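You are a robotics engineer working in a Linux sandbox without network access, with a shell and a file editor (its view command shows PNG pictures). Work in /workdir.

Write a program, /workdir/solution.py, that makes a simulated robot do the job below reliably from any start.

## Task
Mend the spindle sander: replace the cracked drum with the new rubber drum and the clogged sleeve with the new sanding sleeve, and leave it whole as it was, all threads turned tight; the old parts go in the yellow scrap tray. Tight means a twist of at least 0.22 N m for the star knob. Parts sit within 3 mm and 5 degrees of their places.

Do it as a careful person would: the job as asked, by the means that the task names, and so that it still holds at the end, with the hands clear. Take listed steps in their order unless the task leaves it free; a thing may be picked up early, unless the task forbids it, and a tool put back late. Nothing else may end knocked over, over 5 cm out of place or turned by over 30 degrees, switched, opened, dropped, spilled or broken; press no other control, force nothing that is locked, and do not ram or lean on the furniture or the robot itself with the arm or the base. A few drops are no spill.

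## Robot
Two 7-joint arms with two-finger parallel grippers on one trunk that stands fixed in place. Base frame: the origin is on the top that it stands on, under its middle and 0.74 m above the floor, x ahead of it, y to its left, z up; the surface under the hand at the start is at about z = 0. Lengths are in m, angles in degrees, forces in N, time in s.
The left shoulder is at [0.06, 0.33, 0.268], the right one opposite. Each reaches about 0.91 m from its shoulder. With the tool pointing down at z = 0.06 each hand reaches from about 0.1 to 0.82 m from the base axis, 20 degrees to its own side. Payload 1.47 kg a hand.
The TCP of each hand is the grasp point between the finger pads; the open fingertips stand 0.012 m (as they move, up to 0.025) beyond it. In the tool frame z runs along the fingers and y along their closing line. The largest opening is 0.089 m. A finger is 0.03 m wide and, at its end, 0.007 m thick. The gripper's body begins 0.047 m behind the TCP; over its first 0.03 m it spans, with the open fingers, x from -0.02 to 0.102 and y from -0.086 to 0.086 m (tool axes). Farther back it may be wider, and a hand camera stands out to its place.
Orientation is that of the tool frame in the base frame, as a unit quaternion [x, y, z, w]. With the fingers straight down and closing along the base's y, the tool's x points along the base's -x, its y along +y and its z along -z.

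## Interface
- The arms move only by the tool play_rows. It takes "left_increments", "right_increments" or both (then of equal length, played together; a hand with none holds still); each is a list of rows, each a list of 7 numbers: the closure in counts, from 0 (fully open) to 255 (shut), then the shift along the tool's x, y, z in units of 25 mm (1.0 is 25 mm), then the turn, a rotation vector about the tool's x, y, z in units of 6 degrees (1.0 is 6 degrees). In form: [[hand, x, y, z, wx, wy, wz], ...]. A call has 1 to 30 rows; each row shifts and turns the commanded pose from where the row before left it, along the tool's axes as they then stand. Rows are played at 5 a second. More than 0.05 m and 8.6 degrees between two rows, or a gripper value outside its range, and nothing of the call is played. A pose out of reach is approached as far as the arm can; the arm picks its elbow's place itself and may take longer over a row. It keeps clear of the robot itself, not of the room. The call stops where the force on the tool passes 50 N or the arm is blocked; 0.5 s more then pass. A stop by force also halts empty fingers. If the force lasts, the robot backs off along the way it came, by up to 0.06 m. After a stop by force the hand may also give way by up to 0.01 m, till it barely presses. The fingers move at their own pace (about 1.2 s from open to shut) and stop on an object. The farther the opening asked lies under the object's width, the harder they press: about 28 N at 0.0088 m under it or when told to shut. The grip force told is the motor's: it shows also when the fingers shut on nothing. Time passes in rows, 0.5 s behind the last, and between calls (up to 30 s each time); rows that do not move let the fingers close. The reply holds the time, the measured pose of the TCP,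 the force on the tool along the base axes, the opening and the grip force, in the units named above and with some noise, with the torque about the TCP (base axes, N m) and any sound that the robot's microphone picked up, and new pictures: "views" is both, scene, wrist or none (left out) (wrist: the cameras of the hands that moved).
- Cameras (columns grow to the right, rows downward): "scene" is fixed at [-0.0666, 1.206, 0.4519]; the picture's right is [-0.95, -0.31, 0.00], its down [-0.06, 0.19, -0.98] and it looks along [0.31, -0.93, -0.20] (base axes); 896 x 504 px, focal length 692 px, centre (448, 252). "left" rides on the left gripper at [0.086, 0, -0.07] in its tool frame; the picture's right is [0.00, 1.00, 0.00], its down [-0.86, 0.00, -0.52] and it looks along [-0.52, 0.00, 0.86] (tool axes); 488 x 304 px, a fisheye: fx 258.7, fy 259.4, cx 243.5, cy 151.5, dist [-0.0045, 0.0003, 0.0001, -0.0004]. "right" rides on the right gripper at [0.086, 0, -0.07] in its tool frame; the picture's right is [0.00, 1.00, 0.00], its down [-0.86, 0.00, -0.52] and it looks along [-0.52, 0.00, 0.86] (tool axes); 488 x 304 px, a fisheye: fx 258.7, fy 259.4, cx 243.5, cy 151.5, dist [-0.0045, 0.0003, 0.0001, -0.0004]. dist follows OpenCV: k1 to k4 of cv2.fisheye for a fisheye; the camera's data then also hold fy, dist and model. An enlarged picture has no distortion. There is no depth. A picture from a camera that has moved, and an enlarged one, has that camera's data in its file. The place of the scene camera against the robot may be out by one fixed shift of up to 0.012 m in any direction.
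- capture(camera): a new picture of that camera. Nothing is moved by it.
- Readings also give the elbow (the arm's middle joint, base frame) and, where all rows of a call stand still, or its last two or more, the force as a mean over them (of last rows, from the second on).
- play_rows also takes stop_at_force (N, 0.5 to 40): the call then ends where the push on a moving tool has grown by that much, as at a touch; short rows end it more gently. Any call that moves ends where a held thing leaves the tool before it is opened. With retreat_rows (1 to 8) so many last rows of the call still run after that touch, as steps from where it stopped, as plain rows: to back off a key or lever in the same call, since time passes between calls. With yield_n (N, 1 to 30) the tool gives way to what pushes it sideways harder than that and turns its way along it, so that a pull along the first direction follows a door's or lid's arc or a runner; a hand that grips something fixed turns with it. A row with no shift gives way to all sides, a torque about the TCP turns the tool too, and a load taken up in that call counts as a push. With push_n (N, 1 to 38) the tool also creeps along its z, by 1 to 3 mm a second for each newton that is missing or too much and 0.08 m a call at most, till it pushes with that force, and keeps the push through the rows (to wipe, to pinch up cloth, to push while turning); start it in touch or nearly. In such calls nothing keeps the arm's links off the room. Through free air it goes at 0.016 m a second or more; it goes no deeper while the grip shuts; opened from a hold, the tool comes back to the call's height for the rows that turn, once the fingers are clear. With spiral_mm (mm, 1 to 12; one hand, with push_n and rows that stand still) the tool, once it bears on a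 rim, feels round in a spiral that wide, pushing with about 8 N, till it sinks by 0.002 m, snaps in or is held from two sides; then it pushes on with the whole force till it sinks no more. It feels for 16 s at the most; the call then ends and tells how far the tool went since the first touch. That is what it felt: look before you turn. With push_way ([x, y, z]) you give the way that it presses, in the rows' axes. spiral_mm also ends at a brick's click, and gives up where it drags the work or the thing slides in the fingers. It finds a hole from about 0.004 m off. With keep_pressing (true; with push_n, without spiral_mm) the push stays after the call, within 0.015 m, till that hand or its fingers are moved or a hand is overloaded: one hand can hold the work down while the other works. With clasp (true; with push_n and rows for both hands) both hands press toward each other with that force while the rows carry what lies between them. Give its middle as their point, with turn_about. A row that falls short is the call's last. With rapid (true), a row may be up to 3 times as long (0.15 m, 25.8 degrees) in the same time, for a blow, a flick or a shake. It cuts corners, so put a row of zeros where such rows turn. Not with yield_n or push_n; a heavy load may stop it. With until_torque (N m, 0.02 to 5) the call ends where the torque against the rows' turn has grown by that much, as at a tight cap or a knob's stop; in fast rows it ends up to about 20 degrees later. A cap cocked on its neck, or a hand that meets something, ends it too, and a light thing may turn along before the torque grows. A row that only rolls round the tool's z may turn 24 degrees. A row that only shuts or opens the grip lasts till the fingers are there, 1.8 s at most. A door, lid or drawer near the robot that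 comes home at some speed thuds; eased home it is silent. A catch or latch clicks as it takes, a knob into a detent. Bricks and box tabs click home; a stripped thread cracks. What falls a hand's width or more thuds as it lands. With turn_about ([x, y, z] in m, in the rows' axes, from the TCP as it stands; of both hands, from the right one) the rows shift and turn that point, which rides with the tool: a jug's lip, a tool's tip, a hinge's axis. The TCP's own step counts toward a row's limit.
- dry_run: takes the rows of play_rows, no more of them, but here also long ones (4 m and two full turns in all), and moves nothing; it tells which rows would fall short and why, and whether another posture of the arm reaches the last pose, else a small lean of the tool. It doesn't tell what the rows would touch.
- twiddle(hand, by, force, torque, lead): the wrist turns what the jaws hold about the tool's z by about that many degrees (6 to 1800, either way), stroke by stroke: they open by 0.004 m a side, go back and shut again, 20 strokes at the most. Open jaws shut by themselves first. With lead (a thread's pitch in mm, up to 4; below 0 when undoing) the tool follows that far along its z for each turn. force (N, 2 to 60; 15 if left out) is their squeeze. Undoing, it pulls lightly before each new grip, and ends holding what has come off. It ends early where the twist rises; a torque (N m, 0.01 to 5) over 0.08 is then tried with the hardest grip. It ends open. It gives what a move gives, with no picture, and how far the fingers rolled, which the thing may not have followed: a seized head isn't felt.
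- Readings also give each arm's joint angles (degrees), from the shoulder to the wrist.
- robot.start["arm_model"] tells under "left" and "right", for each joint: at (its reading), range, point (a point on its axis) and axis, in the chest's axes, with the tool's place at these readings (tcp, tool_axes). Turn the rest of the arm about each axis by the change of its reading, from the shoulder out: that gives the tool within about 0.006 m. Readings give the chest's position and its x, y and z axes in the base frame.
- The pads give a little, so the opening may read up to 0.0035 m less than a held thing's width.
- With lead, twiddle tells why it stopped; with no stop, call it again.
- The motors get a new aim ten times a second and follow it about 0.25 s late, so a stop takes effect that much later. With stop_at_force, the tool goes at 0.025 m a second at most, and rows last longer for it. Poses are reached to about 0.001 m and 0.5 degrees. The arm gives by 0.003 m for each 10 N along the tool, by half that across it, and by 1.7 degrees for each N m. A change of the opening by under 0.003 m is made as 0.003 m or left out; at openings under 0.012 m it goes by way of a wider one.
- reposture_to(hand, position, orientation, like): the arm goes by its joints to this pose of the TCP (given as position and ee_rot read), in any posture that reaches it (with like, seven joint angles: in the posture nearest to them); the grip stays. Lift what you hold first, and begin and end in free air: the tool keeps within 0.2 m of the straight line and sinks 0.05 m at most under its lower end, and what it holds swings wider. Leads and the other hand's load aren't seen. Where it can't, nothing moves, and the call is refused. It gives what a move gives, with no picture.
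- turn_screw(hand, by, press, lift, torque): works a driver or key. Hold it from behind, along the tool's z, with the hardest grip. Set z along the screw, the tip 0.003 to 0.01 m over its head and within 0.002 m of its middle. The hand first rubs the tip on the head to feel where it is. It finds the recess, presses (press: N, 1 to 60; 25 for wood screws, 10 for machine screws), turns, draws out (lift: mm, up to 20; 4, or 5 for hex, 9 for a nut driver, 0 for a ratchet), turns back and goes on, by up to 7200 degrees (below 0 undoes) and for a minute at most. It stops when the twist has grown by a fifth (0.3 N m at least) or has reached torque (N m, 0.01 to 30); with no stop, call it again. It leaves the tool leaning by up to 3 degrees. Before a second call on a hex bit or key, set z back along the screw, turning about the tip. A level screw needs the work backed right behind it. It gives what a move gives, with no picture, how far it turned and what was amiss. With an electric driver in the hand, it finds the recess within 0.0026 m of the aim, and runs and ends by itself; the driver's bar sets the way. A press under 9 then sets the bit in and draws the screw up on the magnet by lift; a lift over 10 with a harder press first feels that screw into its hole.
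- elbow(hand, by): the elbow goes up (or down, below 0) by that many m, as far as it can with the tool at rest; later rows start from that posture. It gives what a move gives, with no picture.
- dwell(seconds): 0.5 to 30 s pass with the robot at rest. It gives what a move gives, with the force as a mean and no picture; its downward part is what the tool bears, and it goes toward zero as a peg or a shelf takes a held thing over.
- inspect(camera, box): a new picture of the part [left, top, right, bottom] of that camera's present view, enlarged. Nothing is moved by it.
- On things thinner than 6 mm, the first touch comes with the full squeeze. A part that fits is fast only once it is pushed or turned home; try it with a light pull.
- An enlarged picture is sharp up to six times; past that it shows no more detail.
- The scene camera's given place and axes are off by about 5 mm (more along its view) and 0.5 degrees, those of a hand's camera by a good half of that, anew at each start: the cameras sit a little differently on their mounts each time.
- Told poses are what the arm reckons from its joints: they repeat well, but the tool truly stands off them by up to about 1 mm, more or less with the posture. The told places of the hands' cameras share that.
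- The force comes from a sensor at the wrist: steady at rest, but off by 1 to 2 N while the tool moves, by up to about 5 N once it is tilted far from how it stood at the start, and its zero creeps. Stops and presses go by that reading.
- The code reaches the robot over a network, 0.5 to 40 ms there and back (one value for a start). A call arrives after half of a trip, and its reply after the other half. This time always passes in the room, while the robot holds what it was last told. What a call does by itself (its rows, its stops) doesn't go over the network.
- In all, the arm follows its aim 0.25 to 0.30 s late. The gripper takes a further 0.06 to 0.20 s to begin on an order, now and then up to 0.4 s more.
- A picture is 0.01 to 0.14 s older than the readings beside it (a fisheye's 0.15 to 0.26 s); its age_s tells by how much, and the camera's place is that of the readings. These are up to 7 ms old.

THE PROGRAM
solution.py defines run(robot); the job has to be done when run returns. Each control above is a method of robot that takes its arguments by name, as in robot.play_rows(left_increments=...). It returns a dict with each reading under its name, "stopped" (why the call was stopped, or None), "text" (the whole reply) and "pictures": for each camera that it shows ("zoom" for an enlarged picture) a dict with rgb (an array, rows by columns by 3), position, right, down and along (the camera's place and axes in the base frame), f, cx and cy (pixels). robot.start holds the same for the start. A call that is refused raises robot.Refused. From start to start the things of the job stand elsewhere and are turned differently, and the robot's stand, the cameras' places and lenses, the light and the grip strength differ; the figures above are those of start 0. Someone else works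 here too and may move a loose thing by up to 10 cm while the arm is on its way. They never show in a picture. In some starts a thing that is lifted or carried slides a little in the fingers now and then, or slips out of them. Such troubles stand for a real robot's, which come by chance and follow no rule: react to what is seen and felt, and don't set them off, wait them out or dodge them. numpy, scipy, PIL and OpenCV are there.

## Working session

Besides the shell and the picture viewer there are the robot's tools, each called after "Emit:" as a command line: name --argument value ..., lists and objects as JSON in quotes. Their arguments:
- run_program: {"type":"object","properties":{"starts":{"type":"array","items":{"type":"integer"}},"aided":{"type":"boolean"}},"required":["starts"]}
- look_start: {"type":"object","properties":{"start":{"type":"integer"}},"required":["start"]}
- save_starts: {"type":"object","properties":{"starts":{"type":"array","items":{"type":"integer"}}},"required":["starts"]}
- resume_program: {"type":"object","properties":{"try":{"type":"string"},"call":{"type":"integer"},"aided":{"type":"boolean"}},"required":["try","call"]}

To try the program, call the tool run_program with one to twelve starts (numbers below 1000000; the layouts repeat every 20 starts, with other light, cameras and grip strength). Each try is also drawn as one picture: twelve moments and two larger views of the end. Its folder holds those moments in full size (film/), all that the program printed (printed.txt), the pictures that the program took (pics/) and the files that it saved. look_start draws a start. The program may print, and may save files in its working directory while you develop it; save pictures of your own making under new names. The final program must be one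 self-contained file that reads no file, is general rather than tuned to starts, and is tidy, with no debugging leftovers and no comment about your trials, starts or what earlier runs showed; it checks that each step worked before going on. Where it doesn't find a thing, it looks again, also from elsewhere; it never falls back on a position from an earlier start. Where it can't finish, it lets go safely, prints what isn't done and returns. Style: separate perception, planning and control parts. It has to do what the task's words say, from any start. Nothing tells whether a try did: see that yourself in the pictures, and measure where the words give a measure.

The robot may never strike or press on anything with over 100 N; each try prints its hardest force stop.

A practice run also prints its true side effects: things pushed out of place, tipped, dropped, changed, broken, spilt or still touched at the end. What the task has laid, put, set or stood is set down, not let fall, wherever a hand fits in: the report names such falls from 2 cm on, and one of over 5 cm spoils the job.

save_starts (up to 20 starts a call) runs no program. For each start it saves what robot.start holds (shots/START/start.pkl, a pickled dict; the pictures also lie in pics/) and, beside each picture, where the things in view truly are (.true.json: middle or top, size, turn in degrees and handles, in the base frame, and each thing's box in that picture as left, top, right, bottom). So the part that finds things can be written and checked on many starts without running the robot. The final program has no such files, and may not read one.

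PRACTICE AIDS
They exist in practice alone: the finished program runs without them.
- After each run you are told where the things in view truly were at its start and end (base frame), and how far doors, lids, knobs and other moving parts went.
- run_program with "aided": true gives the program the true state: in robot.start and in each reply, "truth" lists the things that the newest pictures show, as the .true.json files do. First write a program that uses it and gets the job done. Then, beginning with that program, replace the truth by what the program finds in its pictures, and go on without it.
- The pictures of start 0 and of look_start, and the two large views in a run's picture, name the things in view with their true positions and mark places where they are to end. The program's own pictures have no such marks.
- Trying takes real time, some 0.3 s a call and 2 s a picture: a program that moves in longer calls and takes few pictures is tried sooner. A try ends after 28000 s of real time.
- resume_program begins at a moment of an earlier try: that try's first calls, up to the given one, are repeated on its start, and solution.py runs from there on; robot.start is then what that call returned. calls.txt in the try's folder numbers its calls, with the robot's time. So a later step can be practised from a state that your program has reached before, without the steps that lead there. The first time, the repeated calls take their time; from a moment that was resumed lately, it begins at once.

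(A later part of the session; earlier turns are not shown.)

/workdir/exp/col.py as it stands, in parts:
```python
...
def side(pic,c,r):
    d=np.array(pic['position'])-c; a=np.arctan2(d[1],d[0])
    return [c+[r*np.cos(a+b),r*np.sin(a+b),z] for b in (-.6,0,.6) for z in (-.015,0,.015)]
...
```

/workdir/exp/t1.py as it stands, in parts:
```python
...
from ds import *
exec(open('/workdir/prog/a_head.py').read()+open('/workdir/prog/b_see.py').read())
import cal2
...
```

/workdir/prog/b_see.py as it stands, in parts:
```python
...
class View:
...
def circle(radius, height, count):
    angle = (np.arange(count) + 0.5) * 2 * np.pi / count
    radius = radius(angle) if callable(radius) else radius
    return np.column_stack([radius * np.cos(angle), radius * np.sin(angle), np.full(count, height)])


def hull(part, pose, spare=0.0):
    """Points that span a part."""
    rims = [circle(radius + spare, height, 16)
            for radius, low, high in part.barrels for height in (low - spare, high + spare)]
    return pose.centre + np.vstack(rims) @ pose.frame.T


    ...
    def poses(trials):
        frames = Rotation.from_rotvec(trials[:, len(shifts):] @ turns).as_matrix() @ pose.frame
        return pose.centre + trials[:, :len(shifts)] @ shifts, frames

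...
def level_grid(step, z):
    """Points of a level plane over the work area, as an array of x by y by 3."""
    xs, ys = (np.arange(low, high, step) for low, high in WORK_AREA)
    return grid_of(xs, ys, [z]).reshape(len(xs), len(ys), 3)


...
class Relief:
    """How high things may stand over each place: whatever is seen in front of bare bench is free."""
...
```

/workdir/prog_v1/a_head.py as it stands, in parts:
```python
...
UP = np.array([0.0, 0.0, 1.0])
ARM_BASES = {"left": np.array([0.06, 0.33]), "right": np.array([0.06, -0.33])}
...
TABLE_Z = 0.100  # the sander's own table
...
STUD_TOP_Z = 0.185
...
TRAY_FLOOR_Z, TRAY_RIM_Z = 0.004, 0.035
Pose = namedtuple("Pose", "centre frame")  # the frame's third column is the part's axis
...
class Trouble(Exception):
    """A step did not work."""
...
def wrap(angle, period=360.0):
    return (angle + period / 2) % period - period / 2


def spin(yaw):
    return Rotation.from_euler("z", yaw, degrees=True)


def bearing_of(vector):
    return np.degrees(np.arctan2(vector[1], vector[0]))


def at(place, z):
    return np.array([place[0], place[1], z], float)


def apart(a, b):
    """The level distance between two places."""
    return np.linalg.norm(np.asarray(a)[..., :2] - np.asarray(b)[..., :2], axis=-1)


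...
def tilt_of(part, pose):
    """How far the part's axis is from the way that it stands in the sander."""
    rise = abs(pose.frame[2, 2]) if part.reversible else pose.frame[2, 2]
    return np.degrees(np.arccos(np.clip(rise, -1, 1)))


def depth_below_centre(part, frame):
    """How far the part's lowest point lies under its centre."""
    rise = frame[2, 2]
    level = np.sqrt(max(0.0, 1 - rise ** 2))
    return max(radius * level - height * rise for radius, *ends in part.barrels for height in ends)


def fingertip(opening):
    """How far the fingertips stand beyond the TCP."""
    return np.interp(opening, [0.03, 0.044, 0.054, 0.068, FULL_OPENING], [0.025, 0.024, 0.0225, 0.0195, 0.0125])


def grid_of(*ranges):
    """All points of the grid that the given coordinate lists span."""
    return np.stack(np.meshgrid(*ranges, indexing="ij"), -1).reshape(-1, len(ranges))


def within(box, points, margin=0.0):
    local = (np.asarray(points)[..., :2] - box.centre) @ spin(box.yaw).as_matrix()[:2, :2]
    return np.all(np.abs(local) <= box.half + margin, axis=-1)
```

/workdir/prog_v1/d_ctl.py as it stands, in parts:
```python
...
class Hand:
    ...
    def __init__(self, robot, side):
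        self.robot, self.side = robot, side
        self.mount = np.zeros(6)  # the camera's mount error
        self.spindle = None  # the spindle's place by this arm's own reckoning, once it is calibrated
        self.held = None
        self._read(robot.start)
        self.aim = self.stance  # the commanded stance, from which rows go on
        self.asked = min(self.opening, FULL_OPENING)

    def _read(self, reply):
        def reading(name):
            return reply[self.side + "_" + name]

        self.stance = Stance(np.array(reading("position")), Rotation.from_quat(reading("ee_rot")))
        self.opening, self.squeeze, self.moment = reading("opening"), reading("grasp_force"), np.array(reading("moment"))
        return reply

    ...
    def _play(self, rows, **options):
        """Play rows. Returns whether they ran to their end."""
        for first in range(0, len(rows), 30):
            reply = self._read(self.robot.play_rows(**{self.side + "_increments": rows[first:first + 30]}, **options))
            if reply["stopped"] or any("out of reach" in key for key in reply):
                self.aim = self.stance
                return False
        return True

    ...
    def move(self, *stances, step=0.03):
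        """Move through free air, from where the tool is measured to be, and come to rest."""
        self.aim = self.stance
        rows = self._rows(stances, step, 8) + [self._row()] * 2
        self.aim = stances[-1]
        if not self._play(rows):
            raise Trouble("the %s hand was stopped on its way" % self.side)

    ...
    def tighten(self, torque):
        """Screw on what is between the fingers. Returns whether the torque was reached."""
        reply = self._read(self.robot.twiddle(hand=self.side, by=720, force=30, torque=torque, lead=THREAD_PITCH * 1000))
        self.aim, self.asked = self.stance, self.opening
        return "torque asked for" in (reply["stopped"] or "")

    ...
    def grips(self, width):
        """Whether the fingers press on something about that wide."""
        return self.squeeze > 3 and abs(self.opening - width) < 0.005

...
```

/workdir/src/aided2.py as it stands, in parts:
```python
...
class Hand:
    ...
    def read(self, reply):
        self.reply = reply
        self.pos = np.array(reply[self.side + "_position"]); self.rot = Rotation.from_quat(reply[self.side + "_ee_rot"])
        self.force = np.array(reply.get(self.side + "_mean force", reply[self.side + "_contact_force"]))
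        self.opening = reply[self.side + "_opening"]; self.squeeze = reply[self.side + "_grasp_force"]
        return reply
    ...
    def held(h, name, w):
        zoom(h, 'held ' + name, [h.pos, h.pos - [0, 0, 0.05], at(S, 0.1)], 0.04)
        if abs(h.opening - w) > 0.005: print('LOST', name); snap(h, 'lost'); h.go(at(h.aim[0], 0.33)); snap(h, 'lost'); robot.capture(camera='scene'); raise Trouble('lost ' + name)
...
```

```bash
cd /workdir; cat > prog/c_plan.py <<'EOF'
# ======================================================================================
# Planning
# ======================================================================================

Held = namedtuple("Held", "part pose")  # the pose is in the tool frame
Stance = namedtuple("Stance", "tcp rot")

SPARE = 0.02  # kept under the hand and its load on the way
MAX_TWIST = 135.0  # of the wrist, either way from its middle
MAX_LEAN = 25.0  # of the tool, for work on the spindle

BODY_POINTS = np.vstack([  # of the knuckles, the camera, the palm and the wrist, in the tool frame
    grid_of([-0.022, 0.0, 0.022], np.linspace(-0.088, 0.088, 13), [-0.047]),
    grid_of(np.linspace(0.04, 0.11, 6), [-0.034, -0.012, 0.012, 0.034], [-0.047, -0.1]),
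    grid_of([-0.04, 0.04], np.linspace(-0.06, 0.06, 7), [-0.077]),
    *(circle(0.06, -back, 12) for back in (0.12, 0.18, 0.24, 0.31))])


def finger_points(opening):
    gap, tip = opening / 2, fingertip(opening)
    rows = [(gap, tip), (gap + 0.009, tip), (gap + 0.018, tip - 0.025), (gap + 0.035, tip - 0.05)]
    return np.array([(x, side * y, z) for x in (-0.016, 0, 0.016) for side in (1, -1) for y, z in rows])


def hand_points(opening, held=None):
    """Points that span a hand and its load, in the tool frame."""
    points = [BODY_POINTS, finger_points(opening)]
    if held:
        points += [hull(held.part, held.pose), [held.pose.centre + depth * held.pose.frame[:, 2]
                                                for depth in (-held.part.half, held.part.half)]]
    return np.vstack(points)


def downward(yaw, lean=0.0):
    """The tool pointing down with its fingers level; a positive lean raises the camera's side."""
    return spin(yaw) * Rotation.from_euler("y", 180.0 + lean, degrees=True)


def yaw_of(rot):
    return bearing_of(rot.apply([0, 1, 0])) - 90.0


def lean_of(rot):
    x, _, z = rot.as_matrix()[2]
    return np.degrees(np.arctan2(x, -z))


def easy_yaw(side, place):
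    """The tool's yaw at which the wrist is in the middle of its range."""
    return bearing_of(np.asarray(place)[:2] - ARM_BASES[side]) + 180.0


def twist_of(side, stance):
    return wrap(yaw_of(stance.rot) - easy_yaw(side, stance.tcp))


def twisted(side, tcp, twist, lean=0.0):
    """The stance at a place with the wrist at a twist."""
    return Stance(np.asarray(tcp, float), downward(easy_yaw(side, tcp) + twist, lean))


def twist_range(side, place, span=2 * MAX_TWIST):
    """The least and most twist at a place, no more than a span apart, with the camera clear of both arms."""
    twists = np.arange(-MAX_TWIST, MAX_TWIST + 1, 5.0)
    angles = np.radians(easy_yaw(side, place) + twists)
    cameras = np.asarray(place)[:2] - 0.11 * np.column_stack([np.cos(angles), np.sin(angles)])
    clear = np.min([apart(cameras, base) for base in ARM_BASES.values()], axis=0) > 0.155
    runs = np.split(twists[clear], np.flatnonzero(np.diff(twists[clear]) > 5) + 1)
    low, high = max(runs, key=len)[[0, -1]] if clear.any() else (0.0, 0.0)
    half = min(span, high - low) / 2
    middle = np.clip(0.0, low + half, high - half)
    return middle - half, middle + half


def strokes(side, spindle, knob, way):
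    """The twists at which the wrist begins and ends each stroke on the knob, ten turns in all.

    way is 1 to undo and -1 to tighten. Each stroke begins with the pads on two pairs of lobes.
    """
    first, last = twist_range(side, spindle)[::way]
    lobe, turned = bearing_of(knob.frame[:, 0]) - easy_yaw(side, spindle), 0.0
    while turned < 3600:
        start = first + way * (way * (lobe - first) % 60)
        yield start, last
        lobe, turned = last, turned + max(abs(last - start), 30)


def into_tool(pose, stance):
    return Pose(stance.rot.inv().apply(pose.centre - stance.tcp), stance.rot.inv().as_matrix() @ pose.frame)


def out_of_tool(pose, stance):
    return Pose(stance.tcp + stance.rot.apply(pose.centre), stance.rot.as_matrix() @ pose.frame)


def righting_lean(held):
    """The tool's lean at which the held part stands as it does in the sander."""
    axis = held.pose.frame[:, 2]
    if held.part.reversible and axis[2] > 0:
        axis = -axis
    return np.degrees(np.arctan2(axis[0], -axis[2]))


def stance_over(held, rot, place, foot_z):
    """The stance that has the held part over a place, with its lowest point at a height."""
    depth = depth_below_centre(held.part, rot.as_matrix() @ held.pose.frame)
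    return Stance(at(place, foot_z + depth) - rot.apply(held.pose.centre), rot)


def raised(stance, by):
    return Stance(stance.tcp + by * UP, stance.rot)


def open_width(part):
    return 2 * part.radius + 0.022


def aligned(rot, part, pose):
    """The tool turned a little, so that the pads meet two pairs of lobes or the sides of a lying part."""
    if is_lying(part, pose):
        return spin(wrap(bearing_of(pose.frame[:, 2]) - yaw_of(rot), 180)) * rot
    return spin(wrap(bearing_of(pose.frame[:, 0]) - yaw_of(rot), 60)) * rot if part.lobed else rot


def parking(side):
    """Where an idle hand waits, out of the other's way."""
    return twisted(side, at(ARM_BASES[side] + [0.205, 0.26 if side == "left" else -0.26], 0.42), 0.0)


def lookouts(side):
    """Stances from which a hand's camera sees its half of the bench."""
    sign = 1 if side == "left" else -1
    posts = [((0.37, 0.10), 180), ((0.30, 0.12), 60), ((0.38, 0.36), 180), ((0.28, 0.45), 100), ((0.25, 0.0), 170)]
    return [Stance(np.array([x, sign * y, 0.43]), downward(sign * yaw)) for (x, y), yaw in posts]


class Scene:
    """What is known of the workplace, and the stances and routes that it allows."""

    def __init__(self):
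        self.relief = Relief()
        self.spindle = self.table = self.tray = None
        self.poses = {}  # of the parts that are at rest and whose place is known
        self.variety = 0  # how freely stances are picked; it grows so that a failed one isn't just repeated
        self._random = np.random.default_rng(0)

    def on_spindle(self, pose):
        return apart(pose.centre, self.spindle) < 0.008 and pose.centre[2] > TABLE_Z + 0.025

    def in_tray(self, pose):
        return within(self.tray, pose.centre, -0.015) and pose.centre[2] < TRAY_RIM_Z + 0.005

    def is_seated(self, part, pose):
        return (apart(pose.centre, self.spindle) < 0.0025 and abs(pose.centre[2] - part.seat) < 0.0028
                and tilt_of(part, pose) < 4)

    def floor(self, points):
        """The height of the surface that a part would rest on."""
        return np.where(within(self.table, points), TABLE_Z, np.where(within(self.tray, points), TRAY_FLOOR_Z, 0.0))

    def supports(self, step):
        """Points of all the surfaces that a part may rest on."""
        points = level_grid(step, 0.0).reshape(-1, 3)
        points[:, 2] = self.floor(points)
        return points[apart(points, self.spindle) > 0.015]

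    def bodies(self, ignoring):
        """The spindle and the known parts but one, each as points that span it."""
        shaft = at(self.spindle, 0.0) + np.vstack([circle(0.008, z, 8) for z in (TABLE_Z, STUD_TOP_Z)])
        return [shaft] + [hull(part, pose, 0.002) for part, pose in self.poses.items() if part is not ignoring]

    def skyline(self, points, ignoring=None):
        """The height of whatever stands at the points, leaving out one part."""
        height = self.relief.height(points)
        for pose in self.poses.values():
            height = np.where(apart(points, pose.centre) < 0.055, 0.0, height)
        for box, top in ((self.table, TABLE_Z), (self.tray, TRAY_RIM_Z)):
            height = np.where(within(box, points, 0.04), np.minimum(height, top), height)
        height = np.where(within(self.tray, points, 0.005), TRAY_RIM_Z, height)
        height = np.where(within(self.tray, points, -0.012), TRAY_FLOOR_Z, height)
        height = np.where(within(self.table, points, 0.008), TABLE_Z, height)
        height = np.where(apart(points, self.spindle) < 0.016, STUD_TOP_Z, height)
        for part, pose in self.poses.items():
            if part is not ignoring:
                spread = np.hypot(part.radius, part.half) if is_lying(part, pose) else part.radius
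                near = apart(points, pose.centre) < spread + 0.008
                height = np.where(near, np.maximum(height, top_of(part, pose)), height)
        return height

    def room_under(self, stance, tool_points, ignoring=None):
        points = stance.tcp + stance.rot.apply(tool_points)
        return (points[:, 2] - self.skyline(points, ignoring)).min()

    def clearance(self, stance, opening, ignoring=None):
        """The room that a stance leaves; fingertips are allowed right down to the surface."""
        return min(self.room_under(stance, BODY_POINTS, ignoring),
                   self.room_under(stance, finger_points(opening), ignoring) + SPARE, SPARE)

    def route(self, side, start, goal, points):
        """Stances that lead up, round the arm's base, as low as is safe for the points, and down to the goal."""
        base = ARM_BASES[side]
        ends = np.array([[apart(s.tcp, base), bearing_of(s.tcp[:2] - base), twist_of(side, s), lean_of(s.rot)]
                         for s in (start, goal)])
        way = [twisted(side, at(base, 0.0) + spin(bearing).apply([radius, 0, 0]), twist, lean)
               for radius, bearing, twist, lean in np.linspace(*ends, 61)]
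        height = max(SPARE - min(self.room_under(stance, points) for stance in way), goal.tcp[2])
        legs = int(np.clip(np.ceil(abs(ends[1, 1] - ends[0, 1]) / 25), 1, 6))
        heights = np.linspace(max(height, start.tcp[2]), height, legs + 1)
        return [raised(stance, z) for stance, z in zip(way[::60 // legs], heights)] + [goal]

    def ranked(self, side, options, opening, ignoring=None):
        """The stances that leave room, best first. options: (stance, extra cost)."""
        rated = []
        for stance, cost in options:
            twist, (low, high) = twist_of(side, stance), twist_range(side, stance.tcp)
            room = self.clearance(stance, opening, ignoring) if low <= twist <= high else -1.0
            if room > 0:
                cost += abs(twist) / 40 + abs(lean_of(stance.rot)) / 4 + 500 * (SPARE - room)
                rated.append((cost + self.variety * self._random.random(), stance))
        return [stance for _, stance in sorted(rated, key=lambda item: item[0])]

    def overlooks(self, side, place, height, points, lean=0.0):
        """Stances that look down on a place from three sides, from a height or from as low as there is room."""
        low, high = twist_range(side, place, 200)
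        stances = [twisted(side, at(place, self.floor(place) + height), twist, lean)
                   for twist in ((low + high) / 2, low, high)]
        return [raised(stance, max(SPARE - self.room_under(stance, points), 0.0)) for stance in stances]

    def grasp(self, part, pose, rot):
        """The stance in which a tool so turned takes the part."""
        lean = lean_of(rot)
        if tilt_of(part, pose) < 25 and abs(lean) < MAX_LEAN:
            return Stance(pose.centre + part.reach * UP, rot)
        _, low, high = max(part.barrels)
        middle = pose.centre + pose.frame[:, 2] * (low + high) / 2
        tip = fingertip(2 * part.radius)
        lowest = rot.apply([[-0.015, 0, tip], [0.015, 0, tip]])[:, 2].min()
        sunk = max(self.floor(pose.centre) + 0.0045 - middle[2] - lowest, 0.0)
        way = rot.apply([-0.012 * np.clip(lean / 30, -1, 1), 0, tip])
        return Stance(middle + way * sunk / way[2], rot)

    def grasps(self, side, part):
        """Stances to take a part in. One that has fallen is taken so that the wrist can right it."""
        pose, options = self.poses[part], []
        if is_lying(part, pose):
            yaws = bearing_of(pose.frame[:, 2]) + np.array([0, 180])
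        elif part.lobed:
            yaws = bearing_of(pose.frame[:, 0]) + np.arange(0, 360, 60)
        else:
            yaws = easy_yaw(side, pose.centre) + np.arange(0, 360, 15)
        if tilt_of(part, pose) > 25:
            leans = range(-30, 61, 10)
        else:
            leans = (0, -5, -10, -15, -20) if part.reversible else (0, -8)
        for yaw in yaws:
            for lean in leans:
                stance = self.grasp(part, pose, downward(yaw, lean))
                later = abs(righting_lean(Held(part, into_tool(pose, stance))))
                options.append((stance, max(later - MAX_LEAN, 0) / 2))
        return self.ranked(side, options, open_width(part), part)

    def set_downs(self, side, held, box, floor_z):
        """Stances that stand the held part on a free spot of a box, as upright as the wrist allows."""
        margin = held.part.radius + (0.008 if box is self.table else 0.022)
        local = grid_of(*(np.linspace(margin - half, half - margin, 5) for half in box.half), [0.0])
        lean, options = np.clip(righting_lean(held), -55, 60), []
        for spot in box.centre + spin(box.yaw).apply(local)[:, :2]:
            others = [apart(spot, pose.centre) for pose in self.poses.values()] + [apart(spot, self.spindle)]
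            if min(others) > 0.062:
                cost = 30 * max(0.1 - min(others), 0) + 40 * max(0.27 - apart(spot, ARM_BASES[side]), 0)
                for yaw in easy_yaw(side, spot) + np.arange(0, 360, 30):
                    options.append((stance_over(held, downward(yaw, lean), spot, floor_z), cost))
        return self.ranked(side, options, open_width(held.part))

    def fittings(self, side, held, twist):
        """Stances that hold the part upright just over the stud, nearest to a twist of the wrist first."""
        twists = sorted(np.linspace(*twist_range(side, self.spindle), 9),
                        key=lambda other: abs(other - twist) + 20 * self.variety * self._random.random())
        rots = [twisted(side, at(self.spindle, 0.0), other, righting_lean(held)).rot for other in twists]
        return [stance_over(held, rot, self.spindle, STUD_TOP_Z + 0.008) for rot in rots]


EOF
python3 - <<'EOF'
p='/workdir/prog/a_head.py'; s=open(p).read()
def rep(a,b):
    global s
    assert s.count(a)==1, a
    s=s.replace(a,b)
rep('''def depth_below_centre(''','''def is_lying(part, pose):
    return 25 < tilt_of(part, pose) < 155


def depth_below_centre(''')
rep('''def fingertip(''','''def top_of(part, pose):
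    return pose.centre[2] + depth_below_centre(part, -pose.frame)


def fingertip(''')
open(p,'w').write(s)

p='/workdir/prog/d_ctl.py'; s=open(p).read()
rep('''        self.held = None
        self._read''','''        self.held = None
        self.hitch = None  # why the last rows did not run to their end
        self._read''')
rep('''            if reply["stopped"] or any("out of reach" in key for key in reply):
                self.aim''','''            self.hitch = reply["stopped"] or next((key for key in reply if "out of reach" in key), None)
            if self.hitch:
                self.aim''')
rep('''raise Trouble("the %s hand was stopped on its way" % self.side)''','''raise Trouble("the %s hand was stopped on its way (%s)" % (self.side, self.hitch))''')
rep('''self.squeeze > 3 and abs(self.opening - width) < 0.005''','''self.squeeze > 3 and -0.007 < self.opening - width < 0.005''')
rep('''        self.opening, self.squeeze, self.moment = reading("opening"), reading("grasp_force"), np.array(reading("moment"))
''','''        self.opening, self.squeeze = reading("opening"), reading("grasp_force")
''')
open(p,'w').write(s)
EOF
grep -n "moment" prog/*.py
```

```text
(no output)
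```

```bash
cd /workdir; grep -n -B3 -A6 "left the tool" runs/015_start25/log.txt | sed -e 's/J\[[^]]*\]//' | cut -c1-260 | head -30; grep -n -B3 "has left the fingers" runs/015_start47/log.txt | sed -e 's/J\[[^]]*\]//' | cut -c1-220 | head; grep -n -B4 -A3 "Trying again" runs/015_start50/log.txt | cut -c1-330 | head -24
```

```text
280-  #251 r play_ro  t381 p[0.3249, 0.1161, 0.1296] yaw-120 F[-0.2, -0.5, 0.3] M[0.09, -0.03, 0.01] o0.0273 g28   
281-  #252 r play_ro {'stop_at_force': 15} t382 p[0.3251, 0.1156, 0.1396] yaw-120 F[-0.1, -0.1, -0.7] M[0.02, -0.01, 0.0] o0.0273 g28   
282-        T clamp washer [0.325, 0.115, 0.116] yaw -90.0 tilt 0  in tool [-0.5  0.1 23.6]
283:  #254 r play_ro  t383 p[0.3067, 0.0884, 0.2344] yaw-121 F[0.0, -0.5, -0.1] M[0.06, 0.01, 0.0] o0.0157 g0  stopped in row 6 (right hand): the held thing left the tool; the commanded pose is now the measured one 
284-        T clamp washer [0.323, 0.114, 0.106] yaw -74.0 tilt 0  in tool [ 30.2   1.1 128.4]
285-Trying again: the right hand was stopped on its way
286-  #255 r play_ro {'stop_at_force': 15} t384 p[0.3069, 0.0882, 0.2446] yaw-121 F[-0.4, -0.1, -0.3] M[0.02, -0.05, 0.0] o0.0157 g0   
287-Backing out: the clamp washer has left the fingers
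288-  #256 r play_ro  t386 p[0.3068, 0.0882, 0.2446] yaw-121 F[-0.4, -0.1, -0.2] M[0.02, -0.06, 0.0] o0.0255 g0   
289-  #257 r play_ro {'stop_at_force': 15} t388 p[0.3068, 0.0879, 0.2941] yaw-121 F[-0.3, -0.3, -0.2] M[0.05, -0.03, 0.0] o0.0255 g0   
279-  #250 r play_ro  t374 p[0.2782, 0.0501, 0.1885] yaw180 F[0.4, -0.3, 0.0] M[0.06, 0.06, 0.01] o0.0503 g0 J[41, -3, 18, 127, 1, 56, 59]  
280-  #251 inspect  {'camera': 'right', 'box': [181, 85, 293, 197]}
281-  #252 r play_ro  t376 p[0.2786, 0.0503, 0.1517] yaw180 F[0.6, -0.2, 0.2] M[0.03, 0.09, 0.01] o0.0503 g0 J[41, 0, 19, 130, 0, 49, 60]  
282-  #253 inspect  {'camera': 'right', 'box': [176, 112, 299, 235]}
283:Trying again: the clamp washer is not where it was expected
284-  #254 r play_ro  t377 p[0.2786, 0.0503, 0.1517] yaw-180 F[0.6, -0.1, 0.3] M[0.02, 0.09, 0.01] o0.0603 g0 J[41, 0, 19, 130, 0, 49, 59]  
285-  #255 r play_ro {'stop_at_force': 15} t380 p[0.2788, 0.05, 0.2016] yaw-180 F[0.3, -0.2, -0.3] M[0.04, 0.05, 0.0] o0.0603 g0 J[40, -4, 19, 126, 1, 58, 58]  
286-  #257 r play_ro  t383 p[0.2789, 0.0502, 0.3199] yaw140 F[0.5, -0.6, -0.2] M[0.09, 0.07, 0.01] o0.0603 g0 J[36, -8, 21, 110, 3, 77, 97]  
--
298-  #271 r play_ro  t398 p[0.2769, 0.0492, 0.1889] yaw-180 F[0.6, -0.3, -0.1] M[0.04, 0.09, 0.01] o0.0503 g0 J[38, -3, 21, 127, 1, 56, 58]  
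299-  #272 inspect  {'camera': 'right', 'box': [181, 83, 293, 195]}
300-  #273 r play_ro  t400 p[0.2786, 0.0497, 0.1514] yaw-180 F[0.6, -0.6, -0.2] M[0.09, 0.08, 0.01] o0.0503 g0 J[38, 0, 21, 130, 0, 49, 59]  
301-  #274 inspect  {'camera': 'right', 'box': [175, 113, 298, 236]}
302:Trying again: the clamp washer is not where it was expected
303-  #275 r play_ro  t401 p[0.2786, 0.0497, 0.1514] yaw-180 F[0.5, -0.5, -0.2] M[0.08, 0.08, 0.01] o0.0603 g0 J[38, 0, 21, 130, 0, 49, 59]  
304-  #276 r play_ro {'stop_at_force': 15} t403 p[0.2785, 0.0498, 0.2016] yaw-180 F[0.5, -0.4, -0.4] M[0.07, 0.07, 0.0] o0.0603 g0 J[38, -4, 21, 126, 2, 57, 58]  
305-  #278 r play_ro  t406 p[0.2791, 0.0504, 0.3198] yaw140 F[0.7, -0.7, -0.4] M[0.11, 0.11, 0.01] o0.0603 g0 J[40, -8, 18, 110, 2, 77, 97]  
--
359-        T clamp washer [0.215, 0.13, 0.17] yaw -90.0 tilt 0  in tool [-0.9  0.5 46.4]
360-        T star knob [0.215, 0.13, 0.196] yaw 131.0 tilt 0  in tool [-0.8  0.4 20.4]
361-  #325 r play_ro {'stop_at_force': 15} t464 p[0.2145, 0.13, 0.2163] yaw-42 F[1.0, -3.8, 0.7] M[-0.1, 0.09, 0.04] o0.0392 g25 J[37, 4, 34, 114, -2, 61, -64]  {'right hand out of reach, approached as far as the arm can': 'row 9 (row 9: the arm would meet the other arm; short by 0.0 m and 8.0 degrees)'}
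362-  #326 r play_ro {'stop_at_force': 4} t466 p[0.2145, 0.13, 0.2163] yaw-42 F[1.2, -3.2, -1.0] M[-0.08, 0.08, 0.0] o0.0392 g25 J[37, 4, 34, 114, -2, 61, -64]  
363:Trying again: the star knob has not caught its thread
364-  #327 r play_ro {'stop_at_force': 15} t466 p[0.2145, 0.13, 0.2163] yaw-42 F[1.2, -3.2, -1.2] M[-0.08, 0.08, 0.0] o0.0392 g25 J[37, 4, 34, 114, -2, 61, -64]  {'right hand out of reach, approached as far as the arm can': 'row 1 (row 1: the arm would meet the other arm; short by 0.003 m and 0.0 degrees)'}
```

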